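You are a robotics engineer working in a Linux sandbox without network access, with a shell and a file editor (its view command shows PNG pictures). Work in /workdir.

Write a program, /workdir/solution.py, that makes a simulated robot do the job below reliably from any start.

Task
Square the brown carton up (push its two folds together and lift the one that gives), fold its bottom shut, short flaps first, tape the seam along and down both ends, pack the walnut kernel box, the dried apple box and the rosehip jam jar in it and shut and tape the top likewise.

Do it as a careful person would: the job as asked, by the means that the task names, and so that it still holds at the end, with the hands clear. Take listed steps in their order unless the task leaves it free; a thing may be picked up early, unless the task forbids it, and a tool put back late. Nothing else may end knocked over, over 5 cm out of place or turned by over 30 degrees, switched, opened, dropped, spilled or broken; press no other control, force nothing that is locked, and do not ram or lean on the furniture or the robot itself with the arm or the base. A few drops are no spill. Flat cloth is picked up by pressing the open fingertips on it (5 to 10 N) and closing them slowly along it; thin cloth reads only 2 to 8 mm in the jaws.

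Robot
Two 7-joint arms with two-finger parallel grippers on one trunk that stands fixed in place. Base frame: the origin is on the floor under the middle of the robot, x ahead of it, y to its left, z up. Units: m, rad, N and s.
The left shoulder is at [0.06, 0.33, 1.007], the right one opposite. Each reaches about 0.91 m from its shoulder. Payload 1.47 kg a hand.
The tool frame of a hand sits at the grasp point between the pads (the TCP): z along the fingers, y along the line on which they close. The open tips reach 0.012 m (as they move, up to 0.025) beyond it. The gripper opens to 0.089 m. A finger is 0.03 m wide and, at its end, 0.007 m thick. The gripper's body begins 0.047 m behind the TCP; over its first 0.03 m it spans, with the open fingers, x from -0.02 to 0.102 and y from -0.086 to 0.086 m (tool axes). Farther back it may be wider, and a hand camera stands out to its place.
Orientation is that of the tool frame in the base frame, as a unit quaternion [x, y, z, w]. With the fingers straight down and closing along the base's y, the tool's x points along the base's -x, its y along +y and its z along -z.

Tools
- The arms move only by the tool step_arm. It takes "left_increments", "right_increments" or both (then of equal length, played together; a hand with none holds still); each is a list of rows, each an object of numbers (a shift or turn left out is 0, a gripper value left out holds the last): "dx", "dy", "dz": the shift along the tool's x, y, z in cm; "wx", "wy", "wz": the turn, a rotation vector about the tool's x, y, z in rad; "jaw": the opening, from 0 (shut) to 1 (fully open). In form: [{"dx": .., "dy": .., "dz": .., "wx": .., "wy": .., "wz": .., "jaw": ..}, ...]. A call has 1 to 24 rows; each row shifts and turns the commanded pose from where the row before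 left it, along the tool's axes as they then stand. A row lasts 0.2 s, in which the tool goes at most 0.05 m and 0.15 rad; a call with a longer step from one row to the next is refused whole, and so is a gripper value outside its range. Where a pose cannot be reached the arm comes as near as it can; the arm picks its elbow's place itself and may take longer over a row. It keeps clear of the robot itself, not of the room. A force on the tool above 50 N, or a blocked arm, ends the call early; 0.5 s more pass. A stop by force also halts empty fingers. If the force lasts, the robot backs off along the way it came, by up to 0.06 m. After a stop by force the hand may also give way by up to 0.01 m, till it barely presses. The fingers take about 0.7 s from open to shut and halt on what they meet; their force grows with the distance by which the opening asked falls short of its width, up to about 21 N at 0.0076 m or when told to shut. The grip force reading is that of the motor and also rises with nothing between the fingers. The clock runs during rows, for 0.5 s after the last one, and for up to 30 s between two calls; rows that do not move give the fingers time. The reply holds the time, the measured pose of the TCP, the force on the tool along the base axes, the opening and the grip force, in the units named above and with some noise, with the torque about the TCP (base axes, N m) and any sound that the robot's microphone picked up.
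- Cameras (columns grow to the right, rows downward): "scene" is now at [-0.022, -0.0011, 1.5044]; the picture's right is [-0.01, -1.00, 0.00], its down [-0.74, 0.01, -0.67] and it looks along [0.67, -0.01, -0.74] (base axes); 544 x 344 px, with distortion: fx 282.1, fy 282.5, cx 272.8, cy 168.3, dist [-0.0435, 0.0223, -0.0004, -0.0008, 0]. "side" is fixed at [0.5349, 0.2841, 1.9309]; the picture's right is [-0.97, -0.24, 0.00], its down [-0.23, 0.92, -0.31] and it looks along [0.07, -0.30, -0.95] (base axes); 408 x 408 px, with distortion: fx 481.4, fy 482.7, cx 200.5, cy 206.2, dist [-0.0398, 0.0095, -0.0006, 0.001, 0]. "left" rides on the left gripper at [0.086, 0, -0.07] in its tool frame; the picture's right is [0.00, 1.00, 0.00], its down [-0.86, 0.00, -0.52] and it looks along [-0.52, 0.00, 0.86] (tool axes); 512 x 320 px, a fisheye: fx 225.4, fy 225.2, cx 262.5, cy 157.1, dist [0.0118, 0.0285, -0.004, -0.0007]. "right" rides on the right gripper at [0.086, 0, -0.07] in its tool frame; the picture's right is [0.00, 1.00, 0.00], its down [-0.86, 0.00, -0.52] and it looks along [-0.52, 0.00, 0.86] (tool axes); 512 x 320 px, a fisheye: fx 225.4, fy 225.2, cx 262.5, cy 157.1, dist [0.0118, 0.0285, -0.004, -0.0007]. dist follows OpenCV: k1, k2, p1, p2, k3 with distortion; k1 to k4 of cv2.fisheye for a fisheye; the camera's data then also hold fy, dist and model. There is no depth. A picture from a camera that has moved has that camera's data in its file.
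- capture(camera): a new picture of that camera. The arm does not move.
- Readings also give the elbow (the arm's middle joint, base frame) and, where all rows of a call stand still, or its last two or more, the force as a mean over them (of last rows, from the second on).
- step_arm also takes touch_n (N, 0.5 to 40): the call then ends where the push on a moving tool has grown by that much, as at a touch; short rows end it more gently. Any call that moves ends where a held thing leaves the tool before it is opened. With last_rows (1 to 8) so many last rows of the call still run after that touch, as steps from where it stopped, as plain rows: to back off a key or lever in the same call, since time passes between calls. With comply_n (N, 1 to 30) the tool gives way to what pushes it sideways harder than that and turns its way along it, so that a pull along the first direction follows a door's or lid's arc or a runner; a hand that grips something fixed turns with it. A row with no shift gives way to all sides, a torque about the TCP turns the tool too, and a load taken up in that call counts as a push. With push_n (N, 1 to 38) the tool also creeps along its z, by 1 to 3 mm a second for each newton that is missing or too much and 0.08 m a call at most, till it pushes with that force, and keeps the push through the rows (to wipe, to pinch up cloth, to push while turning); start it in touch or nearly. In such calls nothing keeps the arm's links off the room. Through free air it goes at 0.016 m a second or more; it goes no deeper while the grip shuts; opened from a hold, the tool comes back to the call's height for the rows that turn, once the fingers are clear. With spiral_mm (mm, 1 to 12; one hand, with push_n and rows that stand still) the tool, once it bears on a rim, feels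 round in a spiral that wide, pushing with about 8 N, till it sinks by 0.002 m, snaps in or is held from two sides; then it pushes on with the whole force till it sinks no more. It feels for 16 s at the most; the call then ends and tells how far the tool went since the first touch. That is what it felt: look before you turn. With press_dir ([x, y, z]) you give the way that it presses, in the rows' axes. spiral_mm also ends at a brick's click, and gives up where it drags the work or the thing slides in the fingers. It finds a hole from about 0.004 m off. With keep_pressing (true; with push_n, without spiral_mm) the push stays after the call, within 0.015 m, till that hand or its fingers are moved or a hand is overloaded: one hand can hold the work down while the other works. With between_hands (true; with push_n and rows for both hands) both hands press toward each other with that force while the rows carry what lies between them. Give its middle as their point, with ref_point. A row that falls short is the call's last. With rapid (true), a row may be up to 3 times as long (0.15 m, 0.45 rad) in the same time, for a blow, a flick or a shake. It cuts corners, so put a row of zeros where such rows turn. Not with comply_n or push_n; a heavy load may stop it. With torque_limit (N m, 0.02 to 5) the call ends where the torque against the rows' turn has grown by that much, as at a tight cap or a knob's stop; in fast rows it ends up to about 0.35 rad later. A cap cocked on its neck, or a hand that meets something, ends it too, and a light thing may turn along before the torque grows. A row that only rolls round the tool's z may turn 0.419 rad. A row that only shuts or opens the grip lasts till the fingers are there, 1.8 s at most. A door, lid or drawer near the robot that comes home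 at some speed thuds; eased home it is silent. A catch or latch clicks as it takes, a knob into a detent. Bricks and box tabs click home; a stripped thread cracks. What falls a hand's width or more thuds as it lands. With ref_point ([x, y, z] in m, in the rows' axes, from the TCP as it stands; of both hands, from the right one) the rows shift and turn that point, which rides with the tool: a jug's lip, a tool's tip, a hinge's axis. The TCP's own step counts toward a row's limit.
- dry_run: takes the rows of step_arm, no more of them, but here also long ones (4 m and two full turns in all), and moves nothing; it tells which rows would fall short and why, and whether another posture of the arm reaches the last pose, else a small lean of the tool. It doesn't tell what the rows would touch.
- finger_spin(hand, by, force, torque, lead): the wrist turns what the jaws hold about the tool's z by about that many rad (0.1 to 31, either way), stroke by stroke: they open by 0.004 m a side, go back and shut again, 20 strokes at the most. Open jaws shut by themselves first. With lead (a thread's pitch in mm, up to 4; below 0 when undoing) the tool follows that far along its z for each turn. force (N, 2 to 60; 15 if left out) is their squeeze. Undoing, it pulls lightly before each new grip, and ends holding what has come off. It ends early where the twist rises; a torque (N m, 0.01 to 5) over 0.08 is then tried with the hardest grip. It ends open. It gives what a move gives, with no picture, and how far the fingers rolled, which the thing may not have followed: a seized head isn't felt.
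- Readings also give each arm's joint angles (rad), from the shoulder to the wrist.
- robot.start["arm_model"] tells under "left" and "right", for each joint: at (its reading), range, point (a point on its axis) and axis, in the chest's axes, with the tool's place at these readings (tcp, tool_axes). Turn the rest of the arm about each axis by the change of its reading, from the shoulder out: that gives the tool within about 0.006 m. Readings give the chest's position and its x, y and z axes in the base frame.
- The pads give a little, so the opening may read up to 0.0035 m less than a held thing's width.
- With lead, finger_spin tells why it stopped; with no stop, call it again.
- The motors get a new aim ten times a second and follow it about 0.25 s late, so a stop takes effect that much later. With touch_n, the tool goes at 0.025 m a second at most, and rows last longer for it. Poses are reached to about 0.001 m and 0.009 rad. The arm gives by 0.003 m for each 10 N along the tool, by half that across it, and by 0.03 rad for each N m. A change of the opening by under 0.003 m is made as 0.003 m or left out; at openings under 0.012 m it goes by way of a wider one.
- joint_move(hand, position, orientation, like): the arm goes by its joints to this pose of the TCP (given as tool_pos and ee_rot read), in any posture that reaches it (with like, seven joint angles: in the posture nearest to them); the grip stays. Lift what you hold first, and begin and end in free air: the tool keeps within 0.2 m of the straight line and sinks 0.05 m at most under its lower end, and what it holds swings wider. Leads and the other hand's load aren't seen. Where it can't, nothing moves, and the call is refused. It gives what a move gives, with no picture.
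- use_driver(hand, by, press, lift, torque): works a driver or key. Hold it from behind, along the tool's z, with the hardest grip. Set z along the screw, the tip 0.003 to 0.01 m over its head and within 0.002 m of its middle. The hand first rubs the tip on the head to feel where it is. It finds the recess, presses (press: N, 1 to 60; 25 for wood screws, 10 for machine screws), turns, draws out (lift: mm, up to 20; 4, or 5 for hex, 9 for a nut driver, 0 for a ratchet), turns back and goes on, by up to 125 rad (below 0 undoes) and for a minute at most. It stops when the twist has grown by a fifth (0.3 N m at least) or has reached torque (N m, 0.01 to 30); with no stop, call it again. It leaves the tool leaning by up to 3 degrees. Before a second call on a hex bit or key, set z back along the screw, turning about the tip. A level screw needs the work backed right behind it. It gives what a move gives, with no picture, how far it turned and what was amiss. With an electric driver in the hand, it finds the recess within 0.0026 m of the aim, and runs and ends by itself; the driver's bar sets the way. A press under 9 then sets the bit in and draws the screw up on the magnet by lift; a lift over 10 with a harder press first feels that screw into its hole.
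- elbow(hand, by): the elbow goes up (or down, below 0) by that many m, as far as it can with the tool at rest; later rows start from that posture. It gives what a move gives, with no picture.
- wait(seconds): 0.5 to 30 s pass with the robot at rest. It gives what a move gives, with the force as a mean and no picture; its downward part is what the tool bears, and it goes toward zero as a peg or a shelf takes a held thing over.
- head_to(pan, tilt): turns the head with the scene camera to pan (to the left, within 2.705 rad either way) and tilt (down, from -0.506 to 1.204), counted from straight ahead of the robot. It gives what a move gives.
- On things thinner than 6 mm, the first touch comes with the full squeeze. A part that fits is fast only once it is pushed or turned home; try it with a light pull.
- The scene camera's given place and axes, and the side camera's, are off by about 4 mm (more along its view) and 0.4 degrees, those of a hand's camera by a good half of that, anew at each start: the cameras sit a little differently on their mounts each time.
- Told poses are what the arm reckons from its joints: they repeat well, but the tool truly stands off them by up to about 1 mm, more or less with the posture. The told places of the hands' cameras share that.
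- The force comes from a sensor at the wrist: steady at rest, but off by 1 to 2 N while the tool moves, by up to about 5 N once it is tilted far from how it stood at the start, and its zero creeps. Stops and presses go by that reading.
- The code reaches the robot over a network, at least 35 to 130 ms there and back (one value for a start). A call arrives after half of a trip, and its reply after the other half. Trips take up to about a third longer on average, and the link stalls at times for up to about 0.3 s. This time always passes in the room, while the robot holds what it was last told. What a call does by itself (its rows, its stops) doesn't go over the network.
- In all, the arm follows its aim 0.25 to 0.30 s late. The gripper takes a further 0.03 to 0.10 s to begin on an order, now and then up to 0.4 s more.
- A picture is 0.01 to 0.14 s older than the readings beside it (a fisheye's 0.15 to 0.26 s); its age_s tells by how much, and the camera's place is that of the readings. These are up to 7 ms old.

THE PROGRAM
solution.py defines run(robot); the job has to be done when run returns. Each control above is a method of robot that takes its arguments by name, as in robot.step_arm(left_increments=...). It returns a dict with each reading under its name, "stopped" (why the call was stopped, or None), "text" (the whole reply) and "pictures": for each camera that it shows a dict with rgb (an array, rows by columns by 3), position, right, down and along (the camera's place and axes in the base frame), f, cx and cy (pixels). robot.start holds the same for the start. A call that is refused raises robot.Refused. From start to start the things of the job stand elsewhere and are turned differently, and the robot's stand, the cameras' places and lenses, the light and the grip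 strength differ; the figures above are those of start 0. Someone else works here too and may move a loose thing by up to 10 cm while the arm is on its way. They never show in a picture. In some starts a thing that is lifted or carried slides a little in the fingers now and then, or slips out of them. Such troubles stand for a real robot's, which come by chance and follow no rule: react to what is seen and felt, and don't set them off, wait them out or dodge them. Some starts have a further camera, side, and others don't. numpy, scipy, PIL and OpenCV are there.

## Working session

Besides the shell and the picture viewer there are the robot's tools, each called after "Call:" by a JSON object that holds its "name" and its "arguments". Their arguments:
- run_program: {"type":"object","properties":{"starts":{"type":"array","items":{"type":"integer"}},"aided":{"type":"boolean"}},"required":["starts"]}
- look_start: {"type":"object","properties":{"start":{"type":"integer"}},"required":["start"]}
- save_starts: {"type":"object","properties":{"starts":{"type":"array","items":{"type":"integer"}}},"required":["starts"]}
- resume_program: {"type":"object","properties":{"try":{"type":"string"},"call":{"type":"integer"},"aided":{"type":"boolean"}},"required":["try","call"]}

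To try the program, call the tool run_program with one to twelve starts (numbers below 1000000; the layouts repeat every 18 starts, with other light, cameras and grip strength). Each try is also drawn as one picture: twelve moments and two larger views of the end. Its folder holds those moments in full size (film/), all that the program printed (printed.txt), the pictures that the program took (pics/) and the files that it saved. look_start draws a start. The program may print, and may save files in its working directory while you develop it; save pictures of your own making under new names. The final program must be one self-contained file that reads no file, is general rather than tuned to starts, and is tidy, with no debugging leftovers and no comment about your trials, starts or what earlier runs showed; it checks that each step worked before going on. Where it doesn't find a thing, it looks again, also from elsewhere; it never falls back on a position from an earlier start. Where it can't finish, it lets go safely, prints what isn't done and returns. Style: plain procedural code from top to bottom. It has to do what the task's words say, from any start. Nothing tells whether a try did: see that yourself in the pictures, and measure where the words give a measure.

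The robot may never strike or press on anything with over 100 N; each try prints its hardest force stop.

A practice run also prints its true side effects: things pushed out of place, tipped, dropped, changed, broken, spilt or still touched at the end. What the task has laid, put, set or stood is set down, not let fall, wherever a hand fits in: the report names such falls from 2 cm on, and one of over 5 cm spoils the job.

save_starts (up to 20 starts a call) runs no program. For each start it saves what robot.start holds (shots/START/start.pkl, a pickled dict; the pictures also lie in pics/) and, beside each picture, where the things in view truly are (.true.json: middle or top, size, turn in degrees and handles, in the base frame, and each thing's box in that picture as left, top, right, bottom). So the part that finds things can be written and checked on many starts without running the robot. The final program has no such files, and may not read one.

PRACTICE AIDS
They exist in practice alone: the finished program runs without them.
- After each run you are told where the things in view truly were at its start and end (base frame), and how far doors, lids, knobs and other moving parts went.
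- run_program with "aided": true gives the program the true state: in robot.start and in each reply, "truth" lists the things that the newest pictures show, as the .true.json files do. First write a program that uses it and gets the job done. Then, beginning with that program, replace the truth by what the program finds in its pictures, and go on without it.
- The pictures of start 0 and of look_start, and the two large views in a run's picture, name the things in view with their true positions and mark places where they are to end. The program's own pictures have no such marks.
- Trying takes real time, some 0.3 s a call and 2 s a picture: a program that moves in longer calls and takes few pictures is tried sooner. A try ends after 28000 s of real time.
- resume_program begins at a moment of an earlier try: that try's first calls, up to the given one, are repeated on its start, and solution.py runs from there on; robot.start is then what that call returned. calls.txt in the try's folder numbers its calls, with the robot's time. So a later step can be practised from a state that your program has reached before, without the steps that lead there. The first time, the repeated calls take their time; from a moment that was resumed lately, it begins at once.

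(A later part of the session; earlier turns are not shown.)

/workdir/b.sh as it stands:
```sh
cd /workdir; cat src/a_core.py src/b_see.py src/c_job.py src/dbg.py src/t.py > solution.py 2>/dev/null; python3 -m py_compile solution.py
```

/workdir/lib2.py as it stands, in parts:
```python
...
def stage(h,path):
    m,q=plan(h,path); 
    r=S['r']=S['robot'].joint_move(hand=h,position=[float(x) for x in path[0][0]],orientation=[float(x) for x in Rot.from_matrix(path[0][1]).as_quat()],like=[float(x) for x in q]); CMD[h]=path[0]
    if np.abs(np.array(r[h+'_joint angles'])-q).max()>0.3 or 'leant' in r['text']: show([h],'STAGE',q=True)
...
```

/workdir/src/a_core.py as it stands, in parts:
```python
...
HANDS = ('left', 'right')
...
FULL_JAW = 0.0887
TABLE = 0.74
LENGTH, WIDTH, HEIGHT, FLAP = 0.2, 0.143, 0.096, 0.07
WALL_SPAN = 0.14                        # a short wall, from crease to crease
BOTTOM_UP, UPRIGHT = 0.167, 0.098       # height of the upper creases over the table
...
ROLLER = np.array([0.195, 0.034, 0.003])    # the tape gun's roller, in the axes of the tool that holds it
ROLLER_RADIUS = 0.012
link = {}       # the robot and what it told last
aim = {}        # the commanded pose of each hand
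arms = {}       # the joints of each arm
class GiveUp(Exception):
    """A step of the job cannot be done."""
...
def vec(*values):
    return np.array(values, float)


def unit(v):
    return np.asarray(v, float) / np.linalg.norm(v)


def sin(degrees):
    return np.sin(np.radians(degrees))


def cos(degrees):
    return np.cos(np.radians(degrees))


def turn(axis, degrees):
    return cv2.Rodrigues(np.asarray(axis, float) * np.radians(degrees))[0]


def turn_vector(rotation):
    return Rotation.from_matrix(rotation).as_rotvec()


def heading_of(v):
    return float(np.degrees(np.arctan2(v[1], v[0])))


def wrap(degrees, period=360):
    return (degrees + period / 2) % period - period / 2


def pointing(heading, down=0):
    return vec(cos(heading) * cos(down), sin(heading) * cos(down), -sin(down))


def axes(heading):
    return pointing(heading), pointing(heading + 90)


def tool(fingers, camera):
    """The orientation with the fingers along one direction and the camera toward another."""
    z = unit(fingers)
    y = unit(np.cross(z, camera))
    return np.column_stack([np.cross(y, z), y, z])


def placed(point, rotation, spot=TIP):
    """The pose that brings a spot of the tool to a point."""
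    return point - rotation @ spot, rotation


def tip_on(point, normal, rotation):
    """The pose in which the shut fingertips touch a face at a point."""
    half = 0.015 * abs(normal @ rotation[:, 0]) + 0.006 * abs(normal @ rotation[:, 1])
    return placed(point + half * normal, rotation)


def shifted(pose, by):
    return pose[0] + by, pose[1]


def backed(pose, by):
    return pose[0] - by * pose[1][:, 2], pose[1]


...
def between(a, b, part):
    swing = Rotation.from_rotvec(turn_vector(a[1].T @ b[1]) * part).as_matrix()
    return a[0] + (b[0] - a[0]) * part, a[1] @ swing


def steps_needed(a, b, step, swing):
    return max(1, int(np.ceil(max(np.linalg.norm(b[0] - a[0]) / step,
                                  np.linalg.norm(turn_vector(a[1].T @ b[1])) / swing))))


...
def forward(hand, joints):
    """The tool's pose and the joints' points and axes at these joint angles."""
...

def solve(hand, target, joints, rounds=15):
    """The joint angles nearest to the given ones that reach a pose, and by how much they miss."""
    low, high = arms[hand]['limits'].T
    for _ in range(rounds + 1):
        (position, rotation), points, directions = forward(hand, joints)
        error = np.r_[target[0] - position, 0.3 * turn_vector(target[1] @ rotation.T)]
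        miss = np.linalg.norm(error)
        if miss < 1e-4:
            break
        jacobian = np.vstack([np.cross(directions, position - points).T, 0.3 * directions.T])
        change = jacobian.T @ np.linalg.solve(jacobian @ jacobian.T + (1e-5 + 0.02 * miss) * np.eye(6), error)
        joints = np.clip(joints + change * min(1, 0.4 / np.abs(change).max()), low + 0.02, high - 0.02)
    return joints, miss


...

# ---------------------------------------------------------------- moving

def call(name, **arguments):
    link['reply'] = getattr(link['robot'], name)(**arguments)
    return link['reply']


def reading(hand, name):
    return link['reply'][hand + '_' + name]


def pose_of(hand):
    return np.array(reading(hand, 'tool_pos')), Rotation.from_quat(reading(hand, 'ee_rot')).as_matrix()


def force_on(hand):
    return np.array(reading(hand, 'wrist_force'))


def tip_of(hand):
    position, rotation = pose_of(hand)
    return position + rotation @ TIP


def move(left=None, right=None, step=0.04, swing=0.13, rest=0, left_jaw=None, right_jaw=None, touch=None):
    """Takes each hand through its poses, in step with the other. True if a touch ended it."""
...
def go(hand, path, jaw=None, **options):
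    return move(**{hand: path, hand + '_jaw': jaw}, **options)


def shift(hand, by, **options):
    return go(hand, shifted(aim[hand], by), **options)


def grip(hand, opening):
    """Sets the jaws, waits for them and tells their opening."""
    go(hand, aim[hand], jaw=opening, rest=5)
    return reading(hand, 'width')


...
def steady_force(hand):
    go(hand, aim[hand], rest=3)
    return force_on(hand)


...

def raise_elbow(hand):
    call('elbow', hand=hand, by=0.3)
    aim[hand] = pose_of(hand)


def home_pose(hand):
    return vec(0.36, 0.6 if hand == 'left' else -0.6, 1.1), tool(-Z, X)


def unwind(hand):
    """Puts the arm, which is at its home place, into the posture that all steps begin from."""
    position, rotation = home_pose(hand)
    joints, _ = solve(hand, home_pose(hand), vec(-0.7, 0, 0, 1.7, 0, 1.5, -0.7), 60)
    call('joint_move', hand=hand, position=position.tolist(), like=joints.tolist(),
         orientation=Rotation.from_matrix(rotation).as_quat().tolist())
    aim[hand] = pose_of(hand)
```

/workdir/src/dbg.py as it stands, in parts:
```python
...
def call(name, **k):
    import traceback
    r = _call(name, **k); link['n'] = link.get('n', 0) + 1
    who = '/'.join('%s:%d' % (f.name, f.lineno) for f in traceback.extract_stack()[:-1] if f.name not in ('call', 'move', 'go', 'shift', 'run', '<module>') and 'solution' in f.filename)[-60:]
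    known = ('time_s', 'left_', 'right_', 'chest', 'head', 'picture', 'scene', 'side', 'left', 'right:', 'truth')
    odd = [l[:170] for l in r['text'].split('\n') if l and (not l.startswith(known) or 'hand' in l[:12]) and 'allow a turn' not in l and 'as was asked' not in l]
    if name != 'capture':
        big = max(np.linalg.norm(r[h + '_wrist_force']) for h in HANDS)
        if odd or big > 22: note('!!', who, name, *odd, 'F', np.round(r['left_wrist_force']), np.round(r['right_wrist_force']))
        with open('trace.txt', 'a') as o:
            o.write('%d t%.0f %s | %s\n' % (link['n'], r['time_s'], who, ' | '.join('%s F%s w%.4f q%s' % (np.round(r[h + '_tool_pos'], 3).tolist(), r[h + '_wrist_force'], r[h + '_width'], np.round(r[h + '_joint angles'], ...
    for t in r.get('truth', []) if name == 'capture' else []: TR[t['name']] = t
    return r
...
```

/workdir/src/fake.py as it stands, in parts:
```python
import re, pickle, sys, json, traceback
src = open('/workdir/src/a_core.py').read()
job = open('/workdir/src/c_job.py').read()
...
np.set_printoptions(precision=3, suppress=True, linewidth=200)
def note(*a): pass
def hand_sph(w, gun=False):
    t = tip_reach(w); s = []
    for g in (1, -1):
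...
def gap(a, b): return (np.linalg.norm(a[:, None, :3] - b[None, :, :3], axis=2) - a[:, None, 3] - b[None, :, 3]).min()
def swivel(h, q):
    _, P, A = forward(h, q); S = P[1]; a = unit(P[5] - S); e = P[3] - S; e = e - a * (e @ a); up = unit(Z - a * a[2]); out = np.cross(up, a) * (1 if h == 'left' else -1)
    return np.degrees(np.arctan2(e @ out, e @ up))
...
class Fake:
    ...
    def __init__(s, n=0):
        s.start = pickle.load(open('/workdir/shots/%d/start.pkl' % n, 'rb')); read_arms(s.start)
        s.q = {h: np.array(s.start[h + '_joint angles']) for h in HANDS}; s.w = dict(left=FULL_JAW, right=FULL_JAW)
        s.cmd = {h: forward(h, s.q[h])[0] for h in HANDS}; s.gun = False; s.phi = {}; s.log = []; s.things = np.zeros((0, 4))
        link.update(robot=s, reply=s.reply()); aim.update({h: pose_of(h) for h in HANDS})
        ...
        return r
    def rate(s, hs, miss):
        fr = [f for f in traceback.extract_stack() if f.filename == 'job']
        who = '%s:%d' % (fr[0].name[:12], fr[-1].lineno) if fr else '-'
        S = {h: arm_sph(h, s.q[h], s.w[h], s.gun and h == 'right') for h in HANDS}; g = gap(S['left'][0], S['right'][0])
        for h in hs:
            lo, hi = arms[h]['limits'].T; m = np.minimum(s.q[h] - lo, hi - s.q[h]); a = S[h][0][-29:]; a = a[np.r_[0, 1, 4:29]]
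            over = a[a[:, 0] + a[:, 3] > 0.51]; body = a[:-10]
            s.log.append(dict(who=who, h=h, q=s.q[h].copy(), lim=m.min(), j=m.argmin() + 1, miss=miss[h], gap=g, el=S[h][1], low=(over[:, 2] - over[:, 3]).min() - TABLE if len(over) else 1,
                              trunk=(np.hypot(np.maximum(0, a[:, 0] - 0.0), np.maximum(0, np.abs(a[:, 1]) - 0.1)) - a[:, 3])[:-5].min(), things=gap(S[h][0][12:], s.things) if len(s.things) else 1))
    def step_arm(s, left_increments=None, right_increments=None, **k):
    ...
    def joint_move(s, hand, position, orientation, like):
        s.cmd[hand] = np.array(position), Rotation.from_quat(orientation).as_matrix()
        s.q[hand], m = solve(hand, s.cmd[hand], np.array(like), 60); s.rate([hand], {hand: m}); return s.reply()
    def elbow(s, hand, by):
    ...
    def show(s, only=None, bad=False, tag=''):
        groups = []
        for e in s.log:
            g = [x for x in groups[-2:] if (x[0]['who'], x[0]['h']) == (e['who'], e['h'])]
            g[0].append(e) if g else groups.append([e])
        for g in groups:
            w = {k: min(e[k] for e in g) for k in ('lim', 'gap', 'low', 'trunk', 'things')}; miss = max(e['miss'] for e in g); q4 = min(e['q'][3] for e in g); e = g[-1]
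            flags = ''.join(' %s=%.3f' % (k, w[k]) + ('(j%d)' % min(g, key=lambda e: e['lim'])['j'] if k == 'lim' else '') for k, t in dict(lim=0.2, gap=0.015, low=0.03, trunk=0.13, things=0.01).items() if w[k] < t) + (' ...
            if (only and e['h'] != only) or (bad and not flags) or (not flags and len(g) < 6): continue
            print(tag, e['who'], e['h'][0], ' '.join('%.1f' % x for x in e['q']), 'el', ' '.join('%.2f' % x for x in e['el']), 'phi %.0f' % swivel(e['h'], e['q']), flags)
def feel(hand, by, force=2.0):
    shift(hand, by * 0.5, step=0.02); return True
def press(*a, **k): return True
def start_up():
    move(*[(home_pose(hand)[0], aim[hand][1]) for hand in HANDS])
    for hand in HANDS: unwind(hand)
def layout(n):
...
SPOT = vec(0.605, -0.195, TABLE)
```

```bash
cd /workdir; python3 - <<'E'
s=open('src/a_core.py').read()
a=s.index("def solve(hand"); b=s.index("# ---------------------------------------------------------------- moving")
s=s[:a]+'''def elbow_axes(hand, points):
    """Up and outward, seen across the line from the shoulder to the wrist."""
    line = unit(points[5] - points[1])
    up = unit(Z - line * line[2])
    return up, np.cross(up, line) * (1 if hand == 'left' else -1)


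def solve(hand, target, joints, rounds=15, elbow=None):
    """The joint angles nearest to the given ones that reach a pose, and by how much they miss it.

    With elbow, the elbow also leans outward by that many degrees.
    """
    for _ in range(rounds):
        (position, rotation), points, directions = forward(hand, joints)
        error = np.r_[target[0] - position, 0.3 * turn_vector(target[1] @ rotation.T)]
        jacobian = np.vstack([np.cross(directions, position - points).T, 0.3 * directions.T])
        if elbow is not None:
            up, outward = elbow_axes(hand, points)
            across = outward * cos(elbow) - up * sin(elbow)
            error = np.r_[error, (points[1] - points[3]) @ across]
            jacobian = np.vstack([jacobian, np.r_[np.cross(directions[:3], points[3] - points[:3]) @ across, np.zeros(4)]])
        miss = np.linalg.norm(error)
        if miss < 2e-4:
            break
        change = jacobian.T @ np.linalg.solve(jacobian @ jacobian.T + (1e-5 + 0.02 * miss) * np.eye(len(error)), error)
        joints = joints + change * min(1, 0.4 / np.abs(change).max())
    return joints, miss


def postures(hand, pose):
    """Joint angles for a pose, with the elbow more or less outward and the wrist bent either way."""
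    reach = backed(pose, 0.29)[0] - arms[hand]['points'][1]
    inward = np.radians(heading_of(reach)) * (-1 if hand == 'left' else 1)
    for elbow in (10, 25, 40, 60):
        joints, miss = solve(hand, pose, vec(inward - 0.6, 0.6, 0.8, 1.7, -0.5, 1, 0), 60, elbow)
        flipped, flipped_miss = solve(hand, pose, joints * vec(1, 1, 1, 1, 1, -1, 1) + np.pi * vec(0, 0, 0, 0, 1, 0, 1), 60, elbow)
        for found, error in ((joints, miss), (flipped, flipped_miss)):
            if error < 1e-3:
                yield wrap(found, 2 * np.pi)


def ease(hand, joints, path):
    """How far, at the worst, the arm stays from its limits and dead points along a path."""
    low, high = arms[hand]['limits'].T
    worst = []
    for last, target in zip(path[:1] + path, path):
        count = steps_needed(last, target, 0.04, 0.2)
        for i in range(count):
            joints, miss = solve(hand, between(last, target, (i + 1) / count), joints)
            if miss > 1e-3:
                return -1
            points = forward(hand, joints)[1]
            up, outward = elbow_axes(hand, points)
            lean = np.arctan2((points[3] - points[1]) @ outward, (points[3] - points[1]) @ up)
            worst.append(min((joints - low).min(), (high - joints).min(), joints[3] - 0.5, lean + 0.35, 1.75 - lean,
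                             0.15 + abs(joints[1]), 0.15 + abs(joints[5])))
    return min(worst) + 0.1 * np.mean(worst)


'''+s[b:]
a=s.index("def raise_elbow")
s=s[:a]+'''def swing_to(hand, goal):
    """Takes the arm through free air to these joint angles, in a straight line between the joint angles."""
    start = np.array(reading(hand, 'joint angles'))
    count = int(np.ceil(np.abs(goal - start).max() / 1.0))
    for i in range(count):
        joints = start + (goal - start) * (i + 1) / count
        aim[hand] = forward(hand, joints)[0]
        reply = call('joint_move', hand=hand, position=aim[hand][0].tolist(), like=joints.tolist(),
                     orientation=Rotation.from_matrix(aim[hand][1]).as_quat().tolist())
        if reply['stopped']:
            aim[hand] = pose_of(hand)
            raise GiveUp('the %s arm was stopped: %s' % (hand, reply['stopped']))


def enter(hand, *paths):
    """Swings the arm to the start of the easiest of these paths, in the best posture for it. Tells which."""
    choices = [(ease(hand, joints, path), i, joints) for i, path in enumerate(paths) for joints in postures(hand, path[0])]
    score, i, joints = max(choices, key=lambda choice: choice[0], default=(-1, 0, None))
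    note('enter', hand, i, score, joints)
    if score < 0.05:
        raise GiveUp('the %s hand cannot reach its work' % hand)
    swing_to(hand, joints)
    return i


def rise(hand, height=1.08):
    shift(hand, max(0, height - aim[hand][0][2]) * Z)


def park(hand):
    """Lifts the hand clear and swings it out of the head camera's view."""
    rise(hand)
    swing_to(hand, vec(-1.5, 0.45, 1.0, 1.8, -0.3, 1.4, -0.4))
'''
open('src/a_core.py','w').write(s)
E
cat > tmp/f2.py <<'E'
exec(open('src/fake.py').read())
R=Fake(0)
for h in HANDS:
    p=forward(h,vec(-1.5, 0.45, 1.0, 1.8, -0.3, 1.4, -0.4)); print(p[0][0],p[0][1][:,2],p[0][1][:,0],p[1][3])
for q in postures('left',(vec(0.36,0.6,1.1),tool(-Z,pointing(30)))): print(q)
print()
for q in postures('left',(vec(0.45,0.05,1.1),tool(pointing(-45,20),Z))): print(q)
for n in range(0,18,3):
    st=pickle.load(open('shots/%d/start.pkl'%n,'rb')); print(st['left_joint angles'],st['right_joint angles'], st['left_tool_pos'], st['right_tool_pos'])
E
python3 tmp/f2.py
```

```text
[0.437 0.605 0.917] [-0.213 -0.204 -0.956] [ 0.977 -0.027 -0.212] [0.115 0.48  1.259]
[ 0.437 -0.605  0.917] [-0.213  0.204 -0.955] [ 0.977  0.027 -0.212] [ 0.115 -0.479  1.259]
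[ 2.947  0.28   2.689  1.917 -0.122  1.479 -0.097]
[ 2.089 -0.322 -2.68   1.28   3.    -1.57   3.053]
[-2.825  0.41   2.309  1.908 -0.3    1.521  0.067]
[-1.373  0.423  0.995  1.294  2.79  -1.605 -3.051]
[-2.54   0.578  2.167  1.892 -0.47   1.598  0.222]
[-1.511  0.565  1.346  1.318  2.589 -1.667 -2.881]
[-2.29   0.816  2.132  1.864 -0.677  1.744  0.409]
[-1.546  0.78   1.672  1.359  2.342 -1.791 -2.673]

[-2.366  0.408  2.732  2.703 -0.769 -0.443  0.424]
[-2.141  0.472  2.853  2.372  2.531 -0.007 -2.668]
[-1.637  0.639  2.489  2.713  0.711 -0.429 -0.967]
[-1.861  0.53   2.438  2.322 -2.922 -0.044  2.563]
[-1.659  0.716  2.166  2.449 -2.211  0.092  1.627]
[-1.287  0.81   2.329  2.623  1.079 -0.631 -1.433]
[-1.453  1.029  2.055  2.536 -2.003  0.381  1.219]
[-0.995  1.061  2.231  2.565  1.154 -0.913 -1.694]
[-0.44, 0.138, -0.257, 1.773, 0.037, 1.232, 2.436] [1.602, -0.656, -0.881, 1.99, -0.49, 1.602, -2.323] [0.4622, 0.6538, 1.0032] [0.416, -0.2014, 1.0923]
[-0.372, 0.131, -0.265, 1.672, 0.035, 1.342, 2.499] [1.278, -0.787, -0.696, 2.15, -0.473, 1.639, -2.431] [0.4812, 0.6285, 1.0421] [0.3768, -0.269, 1.0878]
[-0.449, 0.129, -0.237, 1.693, 0.031, 1.321, 2.449] [1.97, -0.738, -1.522, 1.705, -0.738, 1.504, -2.615] [0.4649, 0.6502, 1.0347] [0.5749, -0.3234, 1.0125]
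[-0.705, -0.264, 0.054, 1.976, 0.014, 1.429, 2.487] [1.496, -0.691, -0.969, 2.039, -0.553, 1.545, -2.471] [0.3807, 0.57, 1.0849] [0.4456, -0.2684, 1.0622]
[0.887, -0.34, -0.236, 2.059, -0.08, 1.414, -2.466] [1.482, -0.723, -0.997, 2.091, -0.59, 1.51, -2.478] [0.3742, 0.1144, 1.0758] [0.4475, -0.2799, 1.0422]
[0.806, -0.148, -0.309, 2.101, -0.049, 1.182, -2.621] [1.103, -0.634, -0.641, 2.225, -0.365, 1.457, -2.536] [0.4443, 0.1301, 0.9988] [0.3896, -0.2498, 1.0542]
```

```bash
cd /workdir; cat > src/c_job.py <<'E'


# ---------------------------------------------------------------- squaring the carton

def fold_arc(angle, heading):
    """The way from the lower crease of the right wall to its upper one."""
    return WALL_SPAN * (Z * sin(angle) - axes(heading)[1] * cos(angle))


def leaning(fold, heading, angle):
    """The pose in which the right fingertips hold the right wall at an angle to the table."""
    ex, ey = axes(heading)
    lean, over = np.interp(angle, [30, 100], [0, 22]), np.interp(angle, [80, 110], [0, 1])
    point = fold - LENGTH * ey - 0.008 * ex + (0.007 * over - 0.004) * Z + fold_arc(angle, heading) * (1 - 0.09 * over)
    return placed(point - 0.003 * (ey * sin(angle) + Z * cos(angle)),
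                  tool(-Z * cos(lean) + ey * sin(lean) + 0.15 * ex, ex), vec(0, -0.006, 0.025))


def push_folds(fold, heading, room):
    """Pushes the two folds together and lifts the right one. Tells where the left fold ends up."""
    ex, ey = axes(heading)
    left_spot, right_spot = vec(-0.008, 0.006, 0.025), vec(-0.008, -0.006, 0.025)
    left = placed(fold - 0.015 * ex + 0.005 * ey, tool(-Z - 0.16 * ey + 0.27 * ex, ex), left_spot)
    right = placed(fold - 0.015 * ex - (LENGTH + WALL_SPAN + 0.012) * ey,
                   tool(-Z - 0.09 * ey + 0.18 * ex, ex), right_spot)
    slide = -np.clip(0.14 - room, 0, 0.07) * ey
    leant = tool(-Z - 0.7 * ey + 0.2 * ex, ex)
    enter('left', [shifted(left, 0.2 * Z - 0.04 * ex), left, (left[0] + slide, leant)])
    enter('right', [shifted(right, 0.2 * Z - 0.04 * ex), right, leaning(fold, heading, 85), leaning(fold, heading, 135)])
    move([shifted(left, 0.1 * Z), shifted(left, 0.02 * Z)], [shifted(right, 0.1 * Z), shifted(right, 0.02 * Z)],
         left_jaw=0, right_jaw=0, rest=1)
    if not feel('left', -0.026 * Z) or tip_of('left')[2] > TABLE + 0.008:
        raise GiveUp('the left fingertips did not get down beside the fold')
    if feel('right', -0.0135 * Z) or not feel('right', 0.04 * ey, 4):
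        raise GiveUp('the right fingertips did not find the fold')
    left, right = aim['left'], aim['right']

    def squeezed(angle, squeeze):
        along = slide * np.clip((angle - 22) / 30, 0, 1)
        lift = fold_arc(angle, heading) - fold_arc(2, heading)
        return shifted(left, along - squeeze / 2 * ey), shifted(right, along + lift + squeeze / 2 * ey)

    stages = [squeezed(*stage) for stage in ((3, 0.012), (5, 0.024), (8, 0.032), (14, 0.03), (22, 0.018),
                                             (32, 0.01), (42, 0.007), (52, 0.005))]
    move([stage[0] for stage in stages], [stage[1] for stage in stages], step=0.006, rest=3)
    if not 2 < (force_on('left') - force_on('right')) @ ey / 2 < 14:
        raise GiveUp('the fold did not give')
    go('left', placed(aim['left'][0] + aim['left'][1] @ left_spot + 0.004 * Z, leant, left_spot))
    go('right', [squeezed(angle, 0.004)[1] for angle in (62, 72, 80, 85)], step=0.01, rest=1)
    go('right', [shifted(right, slide + fold_arc(angle, heading) - fold_arc(2, heading))
                 for angle in (70, 55, 40, 25)], step=0.015)
    position, rotation = pose_of('left')
    fold = fold + ey * ((position + rotation @ left_spot - fold) @ ey)
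    move(shifted(aim['left'], 0.02 * ey + 0.1 * Z), shifted(aim['right'], -0.015 * ey))
    rise('left')
    return fold


def overbend_walls(fold, heading):
    """Pins the lowest flap and leans the walls far past square, so that they spring back to it."""
    ex, ey = axes(heading)
    pin = placed(fold - 0.125 * ey - (HEIGHT / 2 + FLAP - 0.015) * ex + 0.009 * Z,
                 tool(pointing(heading - 15, 28), Z), vec(-0.015, 0, 0.025))
    before = shifted(pin, -0.04 * ex)
    way = [shifted(before, 0.2 * Z + 0.06 * ey), shifted(before, 0.05 * Z), before]
    enter('left', way + [pin])
    go('left', way, jaw=0.012)
    go('left', pin, step=0.02)
    if not feel('left', -0.02 * Z, 3):
        raise GiveUp('the lowest flap was not found')
    pinning = shifted(aim['left'], -0.009 * Z - 0.004 * ex)
    move(pinning, shifted(leaning(fold, heading, 23), -0.014 * ey), step=0.01, rest=3)
    zero = force_on('right')
    if not feel('right', 0.035 * ey, 3):
        raise GiveUp('the upper fold was not found')
    found = aim['right'][0] - leaning(fold, heading, 26)[0] + 0.003 * ey
    go('left', pinning, step=0.003)
    go('right', [shifted(leaning(fold, heading, angle), found * max(0, 1.3 - angle / 80))
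                 for angle in range(30, 131, 10)], step=0.015, rest=3)
    for angle in range(133, 146, 3):
        go('right', leaning(fold, heading, angle), rest=3)
        if np.linalg.norm(force_on('right') - zero) > 10:
            break
    go('right', [leaning(fold, heading, angle) for angle in range(130, 59, -10)], step=0.02)
    shift('right', -0.03 * ey + 0.06 * Z)
    go('left', [shifted(pin, 0.004 * Z), before], step=0.02)
    go('left', [shifted(before, -0.03 * ex), shifted(before, -0.03 * ex + 0.25 * Z + 0.06 * ey)])
    park('right')


def stand_carton(middle, heading, spot, spot_heading):
    """Takes the lying tube by its uppermost flap and stands it, bottom up, at the work spot."""
    ex, ey = axes(heading)
    reach, along = HEIGHT / 2 + FLAP - 0.012, LENGTH / 2 - 0.014
    corner = middle + WIDTH / 2 * Z - reach * ex + along * ey
    end = spot + WIDTH / 2 * axes(spot_heading)[0] + along * axes(spot_heading)[1]
    paths = []
    for slant in (-45, -60, -75, -90):
        pinch = corner, tool(pointing(heading + slant), -ex - ey)
        path = [shifted(backed(pinch, 0.07), 0.17 * Z), backed(pinch, 0.07), pinch]
        for part in np.linspace(0, 1, 7):
            position = corner + (end - corner) * part ** 2
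            position[2] = TABLE + 0.025 + (reach + HEIGHT / 2 + FLAP) * sin(90 * part) + WIDTH * cos(90 * part)
            path.append((position, turn(Z, (spot_heading - heading) * part ** 2) @ turn(ey, 90 * part) @ pinch[1]))
        paths.append(path)
    path = paths[enter('left', *paths)]
    go('left', path[1], jaw=0.04)
    go('left', path[2], step=0.02)
    if not 0.002 < grip('left', 0) < 0.007:
        raise GiveUp('the flap was missed')
    go('left', path[3:], step=0.02, swing=0.09)
    shift('left', -0.012 * Z, rest=2)
    feel('left', -0.025 * Z, 1.5)
    grip('left', 0.035)
    go('left', backed(aim['left'], 0.07))
    rise('left')


# ---------------------------------------------------------------- folding the flaps

def flap_point(hinge, inward, angle, radius):
    """A point on a flap's outer face and that face's normal. The angle counts inward from upright."""
    normal = Z * sin(angle) - inward * cos(angle)
    return hinge + radius * (inward * sin(angle) + Z * cos(angle)) + 0.0015 * normal, normal


def pushing(top, heading, side, angle):
    """The pose in which a hand holds its short flap at an angle; side is 1 for the left, -1 for the right."""
    ex, ey = axes(heading)
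    rotation = tool(pointing(heading - 90, 32), Z) if side > 0 else tool(-Z + 0.14 * ey + 0.12 * ex, ex)
    return tip_on(*flap_point(top + side * LENGTH / 2 * ey - 0.004 * Z, -side * ey, angle, 0.056), rotation)


def twisting(top, heading, angle, along=0.095):
    """The pose in which the left hand has the end of the near long flap between its fingers."""
    ex, ey = axes(heading)
    outward = ex * sin(angle) + Z * cos(angle)
    return top - WIDTH / 2 * ex + 0.056 * outward + along * ey, tool(-ey, outward)


def drawing(top, heading, angle):
    """The pose in which the right fingertips hold the far long flap at an angle."""
    ex, ey = axes(heading)
    lean = np.interp(angle, [0, 80], [16, 0])
    point, normal = flap_point(top + WIDTH / 2 * ex - 0.025 * ey, -ex, angle, np.interp(angle, [40, 90], [0.058, 0.052]))
    return tip_on(point, normal, tool(-Z * cos(lean) + ex * sin(lean) + 0.1 * ey, ex))


def closing(top, heading, angle):
    """The pose in which the nearer of the parted left fingertips holds the near long flap at an angle."""
    ex, ey = axes(heading)
    point, _ = flap_point(top - WIDTH / 2 * ex + 0.065 * ey, ex, angle, 0.057)
    return placed(point + 0.0145 * ex, tool(pointing(heading - 90, 30), Z), vec(-0.015 * sin(angle), 0, 0.0245))


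def steadying(top, heading):
    """The pose in which the left fingertips hold the shut carton beside the seam."""
    ex, ey = axes(heading)
    return placed(top + 0.054 * ex + 0.02 * ey + 0.002 * Z, tool(pointing(heading - 130, 32), Z), vec(-0.015, 0, 0.025))


def reach_flaps(top, heading):
    """Brings both hands over the carton, in postures for all that follows until the tape is on."""
    ey = axes(heading)[1]
    enter('left', [shifted(pushing(top, heading, 1, -22), 0.12 * Z + 0.03 * ey), pushing(top, heading, 1, 105),
                   twisting(top, heading, 0, 0.15), twisting(top, heading, 62), closing(top, heading, 90),
                   steadying(top, heading)])
    enter('right', [shifted(pushing(top, heading, -1, -22), 0.1 * Z - 0.03 * axes(heading)[0]),
                    pushing(top, heading, -1, 105), drawing(top, heading, -25), drawing(top, heading, 90)])


def fold_short_flaps(top, heading):
    """Pushes both short flaps in at once, a little past level."""
    def both(*angles):
        return [[pushing(top, heading, side, angle) for angle in angles] for side in (1, -1)]

    move(*[[shifted(path[0], 0.05 * Z)] + path for path in both(-22)], left_jaw=0, right_jaw=0)
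    move(*both(*range(-15, 106, 15)), step=0.015, rest=2)
    move(*both(85, 65, 45), step=0.02)
    move(shifted(aim['left'], 0.03 * Z + 0.08 * axes(heading)[1]), shifted(aim['right'], 0.04 * Z))


def fold_long_flaps(top, heading, near_angle):
    """Folds both long flaps over the short ones and ends with the left fingertips holding the seam."""
    holding = top + 0.028 * axes(heading)[0] + 0.01 * Z, tool(-Z, axes(heading)[0])
    move(twisting(top, heading, near_angle, 0.15), shifted(holding, 0.065 * Z), left_jaw=0.04, right_jaw=FULL_JAW, rest=2)
    go('right', holding, step=0.015)
    go('left', twisting(top, heading, near_angle), step=0.02)
    if not 0.002 < grip('left', 0) < 0.007:
        raise GiveUp('the long flap was missed')
    go('left', [twisting(top, heading, angle) for angle in np.linspace(near_angle, 62, 9)], step=0.02, swing=0.08)
    shift('right', 0.085 * Z)
    go('right', [shifted(drawing(top, heading, -25), 0.04 * Z), drawing(top, heading, -25)], jaw=0, step=0.025)
    go('right', [drawing(top, heading, angle) for angle in range(-15, 91, 15)], step=0.015)
    shift('right', -0.002 * Z)
    go('left', [twisting(top, heading, angle) for angle in (50, 36)], step=0.01)
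    grip('left', 0.022)
    go('left', closing(top, heading, 25), step=0.02)
    zero = steady_force('left')
    go('left', [closing(top, heading, angle) for angle in (30, 45, 60, 75, 90, 96)], step=0.015, rest=3)
    if not press('left', -Z, 13, zero):
        raise GiveUp('the long flaps are not held down')
    shift('right', 0.08 * Z)
    go('right', shifted(aim['right'], 0.08 * Z - 0.1 * Y - 0.05 * X))


# ---------------------------------------------------------------- taping

def over_gun(hold):
    return [shifted(hold, 0.26 * Z - 0.05 * X), shifted(hold, 0.12 * Z), hold]


def take_gun(handle, heading):
    hold = handle, tool(-Z, pointing(heading))
    enter('right', over_gun(hold))
    go('right', shifted(hold, 0.08 * Z), jaw=0.055)
    go('right', hold, step=0.02)
    if not 0.018 < grip('right', 0) < 0.026:
        raise GiveUp('the tape gun was missed')
    go('right', over_gun(hold)[1::-1], step=0.025)
    return hold


def rolling(top, heading, roller, along, height, facing, slope, force):
    """The pose that presses the roller on the carton's outline with a force.

    The outline faces 0 on the right wall, 90 on top and 180 on the left wall. The slope is that of the handle.
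    """
    ex, ey = axes(heading)
    normal = Z * sin(facing) - ey * cos(facing)
    position, rotation = placed(top + along * ey + height * Z + ROLLER_RADIUS * normal,
                                tool(ex, -ey * cos(slope) - Z * sin(slope)), roller)
    lever = unit(rotation @ roller)
    lengthwise = lever * (lever @ normal)
    return position - force * (0.0007 * lengthwise + 0.0022 * (normal - lengthwise)), rotation


def tape_seam(top, heading, roller):
    """Rolls the tape up the right wall, along the seam and down the left wall, and cuts it."""
    ex, ey = axes(heading)
    end, face, tail = LENGTH / 2 + 0.002, 0.002, -0.062
    top = top.copy()

    def poses(*places):
        return [rolling(top, heading, roller, *place) for place in places]

    def bear(place, step=0.006):
        normal = Z * sin(place[2]) - ey * cos(place[2])
        for _ in range(6):
            go('right', poses(place), step=step, rest=3)
            missing = place[4] - (force_on('right') - zero) @ normal
            note('bear', place, force_on('right') - zero, reading('right', 'width'))
            if abs(missing) < 0.15 * place[4]:
                return
            top[:] -= normal * np.clip(0.0012 * missing * (0.5 if place[2] == 90 else 1), -0.004, 0.004)
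        raise GiveUp('the roller does not bear on the carton')

    entry, start = (-end - 0.1, 0.07, 0, 100, 0), (-end - 0.03, tail, 0, 125, 0)
    enter('right', poses(entry, start, (-end, face, 90, 100, 0), (0, face, 90, 90, 0), (end, face, 90, 55, 0),
                         (end, tail, 180, 30, 0), (end + 0.06, tail, 180, 70, 0)))
    go('right', poses((-end - 0.05, 0, 0, 125, 0), start), rest=3)
    zero = steady_force('right')
    for height in (tail, -0.04, -0.015):
        bear((-end, height, 0, 125, 4.5))
    for facing in (0, 20, 45, 70, 90):
        go('right', poses((-end, face, facing, 125 - facing / 4, 4.5 + facing / 40)), step=0.005, rest=3)
        note('corner', facing, force_on('right') - zero, reading('right', 'width'))
    for along, slope in ((-0.08, 95), (-0.045, 90), (-0.005, 90)):
        bear((along, face, 90, slope, 9), 0.008)
    aside = steadying(top, heading)
    go('left', [shifted(closing(top, heading, 90), 0.012 * Z), shifted(aside, 0.015 * Z + 0.02 * ey),
                shifted(aside, 0.012 * Z)], step=0.02, jaw=0)
    hold_zero = steady_force('left')
    go('left', shifted(aside, -0.008 * Z), step=0.005, rest=3)
    if not press('left', -Z, 15, hold_zero):
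        raise GiveUp('the carton is not held down')
    for along, slope in ((0.04, 80), (0.085, 60)):
        bear((along, face, 90, slope, 8), 0.008)
    for facing in (90, 110, 135, 160, 180):
        go('right', poses((end, face, facing, 55 - (facing - 90) * 0.28, 6.5 - (facing - 90) / 45)), step=0.005, rest=3)
        note('corner', facing, force_on('right') - zero, reading('right', 'width'))
    for height in (-0.012, -0.035, tail):
        bear((end, height, 180, 30, 4.5))
    go('right', poses((end + 0.008, tail, 180, 30, 0)), step=0.006)
    for away, slope in ((0.008, 50), (0.012, 68), (0.03, 70), (0.06, 70), (0.09, 70)):
        go('right', poses((end + away, tail, 180, slope, 0)), step=0.01, rest=1)
        note('cut', away, slope, force_on('right') - zero)
        if 'snap' in link['reply']['text']:
            break
    else:
        raise GiveUp('the tape was not cut')
    go('left', [shifted(aside, 0.03 * Z), shifted(aside, 0.12 * Z + 0.15 * Y)])
    go('right', poses((end + 0.06, 0.06, 180, 80, 0), (0, 0.07, 90, 90, 0), entry))


def put_gun_back(hold):
    enter('right', over_gun(hold))
    go('right', [over_gun(hold)[1], shifted(hold, 0.012 * Z)], step=0.03, rest=2)
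    feel('right', -0.02 * Z, 3.5)
    grip('right', 0.055)
    shift('right', 0.15 * Z)
E
python3 - <<'E'
s=open('src/a_core.py').read()
s=s.replace("vec(-1.5, 0.45, 1.0, 1.8, -0.3, 1.4, -0.4)","vec(-1.3, 0.25, 0.8, 1.7, -0.2, 1.5, -0.4)")
open('src/a_core.py','w').write(s)
s=open('src/fake.py').read()
s=s.replace("s.q[hand], m = solve(hand, s.cmd[hand], np.array(like), 60); s.rate([hand], {hand: m}); return s.reply()","""q0 = s.q[hand]
        for part in np.linspace(0, 1, 5)[1:]: s.q[hand] = q0 + (np.array(like) - q0) * part; s.rate([hand], {hand: 0}, True)
        return s.reply()""")
s=s.replace("def rate(s, hs, miss):","def rate(s, hs, miss, free=False):")
s=s.replace("a = S[h][0][-29:]; a = a[np.r_[0, 1, 4:29]]","a = S[h][0][-25:]")
s=s.replace("things=gap(S[h][0][12:], s.things) if len(s.things) else 1))","things=gap(S[h][0], s.things) if len(s.things) else 1, swing=min(gap(S[h][0], s.carton) if len(s.carton) else 1, (S[h][0][:, 2] - S[h][0][:, 3]).min() - TABLE - 0.03, 0.88 - (S[h][0][:, 0] + S[h][0][:, 3]).max()) if free else 1))")
s=s.replace("('lim', 'gap', 'low', 'trunk', 'things')","('lim', 'gap', 'low', 'trunk', 'things', 'swing')").replace("things=0.01)","things=0.01, swing=0.03)").replace("s.gun = False;","s.gun = False; s.carton = np.zeros((0, 4));")
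s=s.replace("""    move(*[(home_pose(hand)[0], aim[hand][1]) for hand in HANDS])
    for hand in HANDS: unwind(hand)""","    for hand in HANDS: park(hand)")
s=s.replace("def note(*a): pass","def note(*a):\n    if a[0] == 'enter' and (a[3] < 0.3 or VERB): print('  enter', a[1], a[2], '%.2f' % a[3], np.round(a[4], 1))\nVERB = False")
s+='''
def block(c, h, hx, hy, z0, z1):
    ex, ey = axes(h); return np.array([[*(vec(c[0], c[1], z) + ex * a + ey * b), 0.02] for a in np.linspace(-hx + 0.02, hx - 0.02, 5) for b in np.linspace(-hy + 0.02, hy - 0.02, 6) for z in (z0 + 0.02, z1 - 0.02)])
'''
open('src/fake.py','w').write(s)
s=open('src/dbg.py').read()
s=s.replace("""    move(*[(home_pose(hand)[0], aim[hand][1]) for hand in HANDS])
    for hand in HANDS: unwind(hand)""","    for hand in HANDS: park(hand)")
s=s.replace("    if name != 'capture':\n","    if name == 'joint_move' and np.abs(np.array(r[k['hand'] + '_joint angles']) - k['like']).max() > 0.15: odd.append('POSTURE %s for %s' % (r[k['hand'] + '_joint angles'], np.round(k['like'], 2)))\n    if name != 'capture':\n")
s=s.replace("'go', 'shift', 'run',","'go', 'shift', 'run', 'swing_to', 'feel', 'grip', 'rise', 'steady_force', 'press', 'enter',")
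open('src/dbg.py','w').write(s)
E
cat > tmp/f1.py <<'E'
exec(open('src/fake.py').read())
VERB=True
R=Fake(0); start_up()
fold,h,gun,goods,R.things=layout(0)
fold=push_folds(fold,h,0.13); R.carton=block(fold-0.16*axes(h)[1],h,0.12,0.16,0.74,0.81); overbend_walls(fold,h); 
R.carton=block(fold-0.1*axes(h)[1],h,0.12,0.11,0.74,0.885); stand_carton(fold-0.1*axes(h)[1]+0.072*Z,h,SPOT,45)
top=SPOT+BOTTOM_UP*Z; R.carton=block(SPOT,45,0.075,0.1,0.74,0.98)
reach_flaps(top,45); fold_short_flaps(top,45); fold_long_flaps(top,45,0); R.carton=block(SPOT,45,0.075,0.1,0.74,0.91)
hold=take_gun(*layout(0)[2]); R.gun=True
tape_seam(top,45,ROLLER); put_gun_back(hold)
R.show('left',True); R.show('right',True)
E
time python3 tmp/f1.py
```

```text
  enter left 0 0.74 [-0.1  0.8  1.   1.4 -0.8  1.1  1.1]
  enter right 0 0.89 [-1.3  0.6  1.4  1.8 -0.8  1.1  0.3]
  enter left 0 0.75 [-0.1  0.7  1.3  2.  -2.   1.1  1.9]
  enter left 2 0.70 [-0.3  0.7  0.7  1.9 -1.4 -1.  -1.1]
  enter left 0 0.26 [-0.9  0.2  1.9  2.   2.2 -0.3 -2.2]
  enter right 0 0.49 [-0.4  0.7  0.6  0.9 -0.2  1.7 -0.6]
  enter right 0 0.79 [-0.9  0.6  0.8  1.2 -0.4  1.5 -0.2]
  enter right 0 0.11 [-1.1  1.   1.4  1.4  0.7  0.6  1.6]
  enter right 0 0.79 [-0.9  0.6  0.8  1.2 -0.4  1.5 -0.2]
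 stand_carton:107 l -0.2 1.2 0.6 1.8 -1.4 -1.0 -1.5 el 0.35 0.36 1.09 phi 32  low=0.018
 stand_carton:108 l -0.1 1.2 0.6 1.6 -1.3 -0.9 -1.4 el 0.35 0.32 1.06 phi 35  low=0.018 things=0.009
 stand_carton:109 l -0.1 1.2 0.6 1.6 -1.3 -0.9 -1.4 el 0.35 0.32 1.06 phi 35  low=0.018 things=0.009
 fold_short_f:177 l 1.0 0.2 -0.2 2.0 2.9 0.0 -2.8 el 0.13 0.25 1.29 phi -2  lim=0.196(j5)
 fold_short_f:178 l 0.9 0.5 -0.1 1.6 2.8 0.0 -2.7 el 0.18 0.18 1.23 phi -4  trunk=0.130
 fold_long_fl:186 l 1.2 0.2 -0.3 2.4 3.3 1.0 -3.2 el 0.11 0.23 1.28 phi -3  lim=-0.261(j5) trunk=0.113
 fold_long_fl:188 l 1.2 0.4 -0.3 2.1 3.3 0.9 -3.1 el 0.13 0.20 1.26 phi -6  lim=-0.257(j5) trunk=0.103
 fold_long_fl:189 l 1.2 0.4 -0.3 2.1 3.3 0.9 -3.1 el 0.13 0.20 1.26 phi -6  lim=-0.251(j5) trunk=0.103
 fold_long_fl:191 l 0.9 0.4 -0.1 2.2 3.2 1.0 -2.0 el 0.16 0.20 1.25 phi -3  lim=-0.251(j5) trunk=0.103
 fold_long_fl:196 l 1.0 0.4 -0.2 2.2 3.2 0.9 -2.5 el 0.15 0.20 1.26 phi -4  lim=-0.161(j5) trunk=0.120
 fold_long_fl:197 l 1.0 0.4 -0.2 2.2 3.2 0.9 -2.5 el 0.15 0.20 1.26 phi -4  lim=-0.161(j5) trunk=0.120
 fold_long_fl:198 l 1.1 0.4 -0.2 1.7 2.9 -0.0 -2.8 el 0.15 0.19 1.26 phi -6  lim=-0.117(j5) trunk=0.115
 fold_long_fl:199 l 1.1 0.4 -0.2 1.7 2.9 -0.0 -2.8 el 0.15 0.19 1.26 phi -6  lim=0.142(j5) trunk=0.115
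 fold_long_fl:200 l 0.9 0.5 -0.2 1.7 2.8 0.1 -2.8 el 0.17 0.19 1.25 phi -4  lim=0.158(j5) trunk=0.118
 tape_seam:259 r -1.1 1.0 1.4 1.4 0.7 0.6 1.6 el 0.22 -0.53 1.15 phi 60  swing=0.002
 tape_seam:280 r -0.6 1.3 1.6 2.8 0.1 -1.4 0.7 el 0.32 -0.46 1.08 phi 76  gap=0.010
 tape_seam:284 r -0.5 1.4 1.4 2.8 -0.2 -1.5 0.7 el 0.34 -0.43 1.04 phi 82  lim=0.169(j6)
 put_gun_back:297 r -0.9 0.6 0.8 1.2 -0.4 1.5 -0.2 el 0.21 -0.46 1.23 phi 25  swing=0.006
real	0m2.921s
user	0m2.995s
sys	0m0.057s
```

```bash
cd /workdir; python3 - <<'E'
s=open('src/c_job.py').read()
s=s.replace("rotation = tool(pointing(heading - 90, 32), Z) if side > 0 else tool(-Z + 0.14 * ey + 0.12 * ex, ex)","""rotation = tool(pointing(heading - 90, np.interp(angle, [30, 100], [3, 19])), Z) if side > 0 \\
        else tool(-Z + 0.14 * ey + 0.12 * ex, ex)""")
s=s.replace("tool(pointing(heading - 90, 30), Z), vec(-0.015 * sin(angle), 0, 0.0245))","tool(pointing(heading - 90, 15 * sin(angle)), Z), vec(-0.015, 0, 0.0245))")
s=s.replace("tool(pointing(heading - 130, 32), Z)","tool(pointing(heading - 130, 18), Z)")
s=s.replace("pushing(top, heading, 1, 105)","pushing(top, heading, 1, 103)").replace("both(*range(-15, 106, 15))","both(-15, 0, 15, 30, 45, 60, 75, 90, 103)")
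open('src/c_job.py','w').write(s)
E
cat > tmp/f2.py <<'E'
exec(open('src/fake.py').read())
R=Fake(0)
def track(hand,q,path):
    out=[]
    for last,t in zip(path[:1]+path,path):
        n=steps_needed(last,t,0.04,0.2)
        for i in range(n): q,m=solve(hand,between(last,t,(i+1)/n),q)
        out.append(' '.join('%.1f'%x for x in q)+' p%.0f'%swivel(hand,q))
    return out
end,face,tail=0.102,0.002,-0.062
for h,far in ((45,35),(35,35),(25,35)):
  for H in (BOTTOM_UP,UPRIGHT):
    top=SPOT+H*Z
    path=[rolling(top,h,ROLLER,*p) for p in ((-end - 0.1, 0.07, 0, 100, 0), (-end - 0.03, tail, 0, 125, 0),(-end, face, 90, 100, 0), (0, face, 90, 90, 0), (end, face, 90, 55, 0),(end, tail, 180, far, 0), (end + 0.06, tail, 180, 70, 0))]
    r=sorted(((ease('right',q,path),q) for q in postures('right',path[0])),key=lambda x:-x[0])
    print(h,far,H,['%.2f'%x[0] for x in r])
    if H==BOTTOM_UP and h!=25:
        for k in (0,1): print('   ',' | '.join(np.array(track('right',r[k][1],path))[[0,1,3,5,6]]))
E
python3 tmp/f2.py
```

```text
45 35 0.167 ['0.13', '0.11', '-0.20', '-0.69']
    -1.0 0.8 1.0 1.3 1.1 0.7 1.4 p40 | -1.0 1.0 1.0 1.4 1.2 0.7 1.5 p45 | -1.7 0.5 1.8 2.2 1.9 0.6 0.6 p32 | -2.1 0.3 2.8 2.8 3.0 1.0 -1.0 p6 | -2.1 0.4 2.6 2.7 2.8 0.7 -0.3 p14
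    -1.1 1.0 1.4 1.4 0.7 0.6 1.6 p60 | -1.1 1.3 1.3 1.5 0.8 0.5 1.7 p65 | -1.4 1.4 1.9 2.3 0.9 -0.3 1.0 p86 | -0.6 1.5 1.4 2.8 -0.1 -1.4 0.7 p87 | -0.8 1.7 1.8 2.8 0.2 -1.2 1.0 p96
45 35 0.098 ['0.11', '0.05', '-0.30', '-0.37']
35 35 0.167 ['0.01', '-0.02', '-0.08', '-0.24', '-0.50', '-1.03', '-1.42', '-1.59']
    -0.8 1.2 1.1 0.6 -2.6 -0.8 -1.3 p60 | -1.0 1.5 1.2 1.0 -2.6 -0.7 -1.3 p69 | -1.4 1.3 1.7 2.1 -2.8 0.1 -1.7 p81 | -1.0 0.8 1.6 2.7 -3.1 1.1 -1.8 p45 | -1.2 1.1 1.8 2.6 -3.0 0.9 -1.5 p65
    -1.3 1.0 1.5 1.7 0.9 0.3 1.4 p60 | -1.3 1.3 1.4 1.7 1.0 0.3 1.4 p70 | -1.2 1.6 2.0 2.4 0.8 -0.7 1.0 p102 | -0.4 1.4 1.4 2.6 -0.0 -1.6 0.9 p78 | -0.6 1.6 1.7 2.6 0.1 -1.5 1.2 p91
35 35 0.098 ['-0.16', '-0.27', '-0.30', '-0.35', '-0.45', '-0.63', '-1.38', '-1.56']
25 35 0.167 ['0.14', '-0.54', '-0.55', '-0.56', '-1.00', '-1.49', '-1.60', '-1.64']
25 35 0.098 ['-0.42', '-0.57', '-0.60', '-0.65', '-0.92', '-1.39', '-1.53', '-1.61']
```

```bash
cd /workdir; cat > tmp/f2.py <<'E'
exec(open('src/fake.py').read())
R=Fake(0)
def track(hand,q,path):
    out=[]; Q=[]
    for last,t in zip(path[:1]+path,path):
        n=steps_needed(last,t,0.04,0.2)
        for i in range(n): q,m=solve(hand,between(last,t,(i+1)/n),q); Q.append(np.r_[q,swivel(hand,q),m])
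    return np.array(Q)
end,face,tail=0.102,0.002,-0.062
for h,far,near in ((45,35,125),(50,35,120),(55,35,120),(60,35,115)):
  for H in (BOTTOM_UP,UPRIGHT):
    top=SPOT+H*Z
    path=[rolling(top,h,ROLLER,*p) for p in ((-end - 0.06, 0.07, 0, 100, 0), (-end - 0.02, tail, 0, near, 0),(-end, face, 90, 100, 0), (0, face, 90, 90, 0), (end, face, 90, 55, 0),(end, tail, 180, far, 0), (end + 0.06, tail, 180, 70, 0))]
    for phi in (10,25,40):
        q,m=solve('right',path[0],vec(-1,0.8,1,1.3,1.1,0.7,1.4),60,phi); Q=track('right',q,path)
        print(h,H,phi,'q2 %.1f q3 %.1f q4 %.1f..%.1f q5max %.2f q6min %.2f phi %.0f..%.0f miss %.4f'%(Q[:,1].min(),Q[:,2].max(),Q[:,3].min(),Q[:,3].max(),Q[:,4].max(),Q[:,5].min(),Q[:,7].min(),Q[:,7].max(),Q[:,8].max()))
E
python3 tmp/f2.py
```

```text
45 0.167 10 q2 -0.7 q3 1.2 q4 1.5..2.8 q5max 3.07 q6min 0.90 phi -35..15 miss 0.0001
45 0.167 25 q2 -1.1 q3 1.5 q4 1.5..2.8 q5max 3.16 q6min 0.84 phi -64..32 miss 0.0002
45 0.167 40 q2 0.3 q3 2.7 q4 1.5..2.8 q5max 2.98 q6min 0.49 phi 6..46 miss 0.0001
45 0.098 10 q2 -0.5 q3 1.1 q4 1.4..2.8 q5max 2.97 q6min 1.01 phi -20..14 miss 0.0002
45 0.098 25 q2 -0.8 q3 1.7 q4 1.4..2.8 q5max 3.28 q6min 0.87 phi -42..32 miss 0.0001
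45 0.098 40 q2 -0.0 q3 2.3 q4 1.4..2.8 q5max 3.01 q6min 0.60 phi -2..46 miss 0.0001
50 0.167 10 q2 -0.7 q3 1.0 q4 1.4..2.9 q5max 2.89 q6min 1.01 phi -30..13 miss 0.0001
50 0.167 25 q2 -1.0 q3 1.4 q4 1.4..2.9 q5max 3.02 q6min 0.92 phi -55..30 miss 0.0001
50 0.167 40 q2 0.3 q3 2.7 q4 1.4..2.9 q5max 2.77 q6min 0.50 phi 9..45 miss 0.0001
50 0.098 10 q2 -0.5 q3 1.0 q4 1.4..2.9 q5max 2.81 q6min 1.10 phi -18..13 miss 0.0001
50 0.098 25 q2 -0.7 q3 1.6 q4 1.4..2.9 q5max 3.06 q6min 0.94 phi -36..30 miss 0.0002
50 0.098 40 q2 0.0 q3 2.3 q4 1.4..2.9 q5max 2.79 q6min 0.67 phi 1..45 miss 0.0002
55 0.167 10 q2 -0.7 q3 0.9 q4 1.2..3.0 q5max 2.68 q6min 1.14 phi -25..12 miss 0.0001
55 0.167 25 q2 -0.9 q3 1.2 q4 1.2..3.0 q5max 2.83 q6min 1.00 phi -46..28 miss 0.0001
55 0.167 40 q2 0.4 q3 2.6 q4 1.3..2.9 q5max 2.54 q6min 0.51 phi 13..43 miss 0.0002
55 0.098 10 q2 -0.5 q3 0.8 q4 1.2..2.9 q5max 2.60 q6min 1.18 phi -15..12 miss 0.0001
55 0.098 25 q2 -0.7 q3 1.5 q4 1.2..3.0 q5max 2.77 q6min 1.00 phi -32..28 miss 0.0002
55 0.098 40 q2 0.1 q3 2.2 q4 1.2..2.9 q5max 2.56 q6min 0.68 phi 4..43 miss 0.0001
60 0.167 10 q2 -0.6 q3 0.7 q4 1.1..3.0 q5max 2.44 q6min 1.23 phi -20..11 miss 0.0001
60 0.167 25 q2 -0.8 q3 1.1 q4 1.1..3.0 q5max 2.58 q6min 1.08 phi -38..27 miss 0.0001
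60 0.167 40 q2 0.3 q3 2.5 q4 1.1..2.9 q5max 2.29 q6min 0.58 phi 18..42 miss 0.0001
60 0.098 10 q2 -0.4 q3 0.7 q4 1.1..3.0 q5max 2.37 q6min 1.24 phi -12..12 miss 0.0001
60 0.098 25 q2 -0.6 q3 1.3 q4 1.1..3.0 q5max 2.44 q6min 1.07 phi -27..27 miss 0.0002
60 0.098 40 q2 0.1 q3 2.2 q4 1.2..2.9 q5max 2.31 q6min 0.72 phi 6..42 miss 0.0002
```

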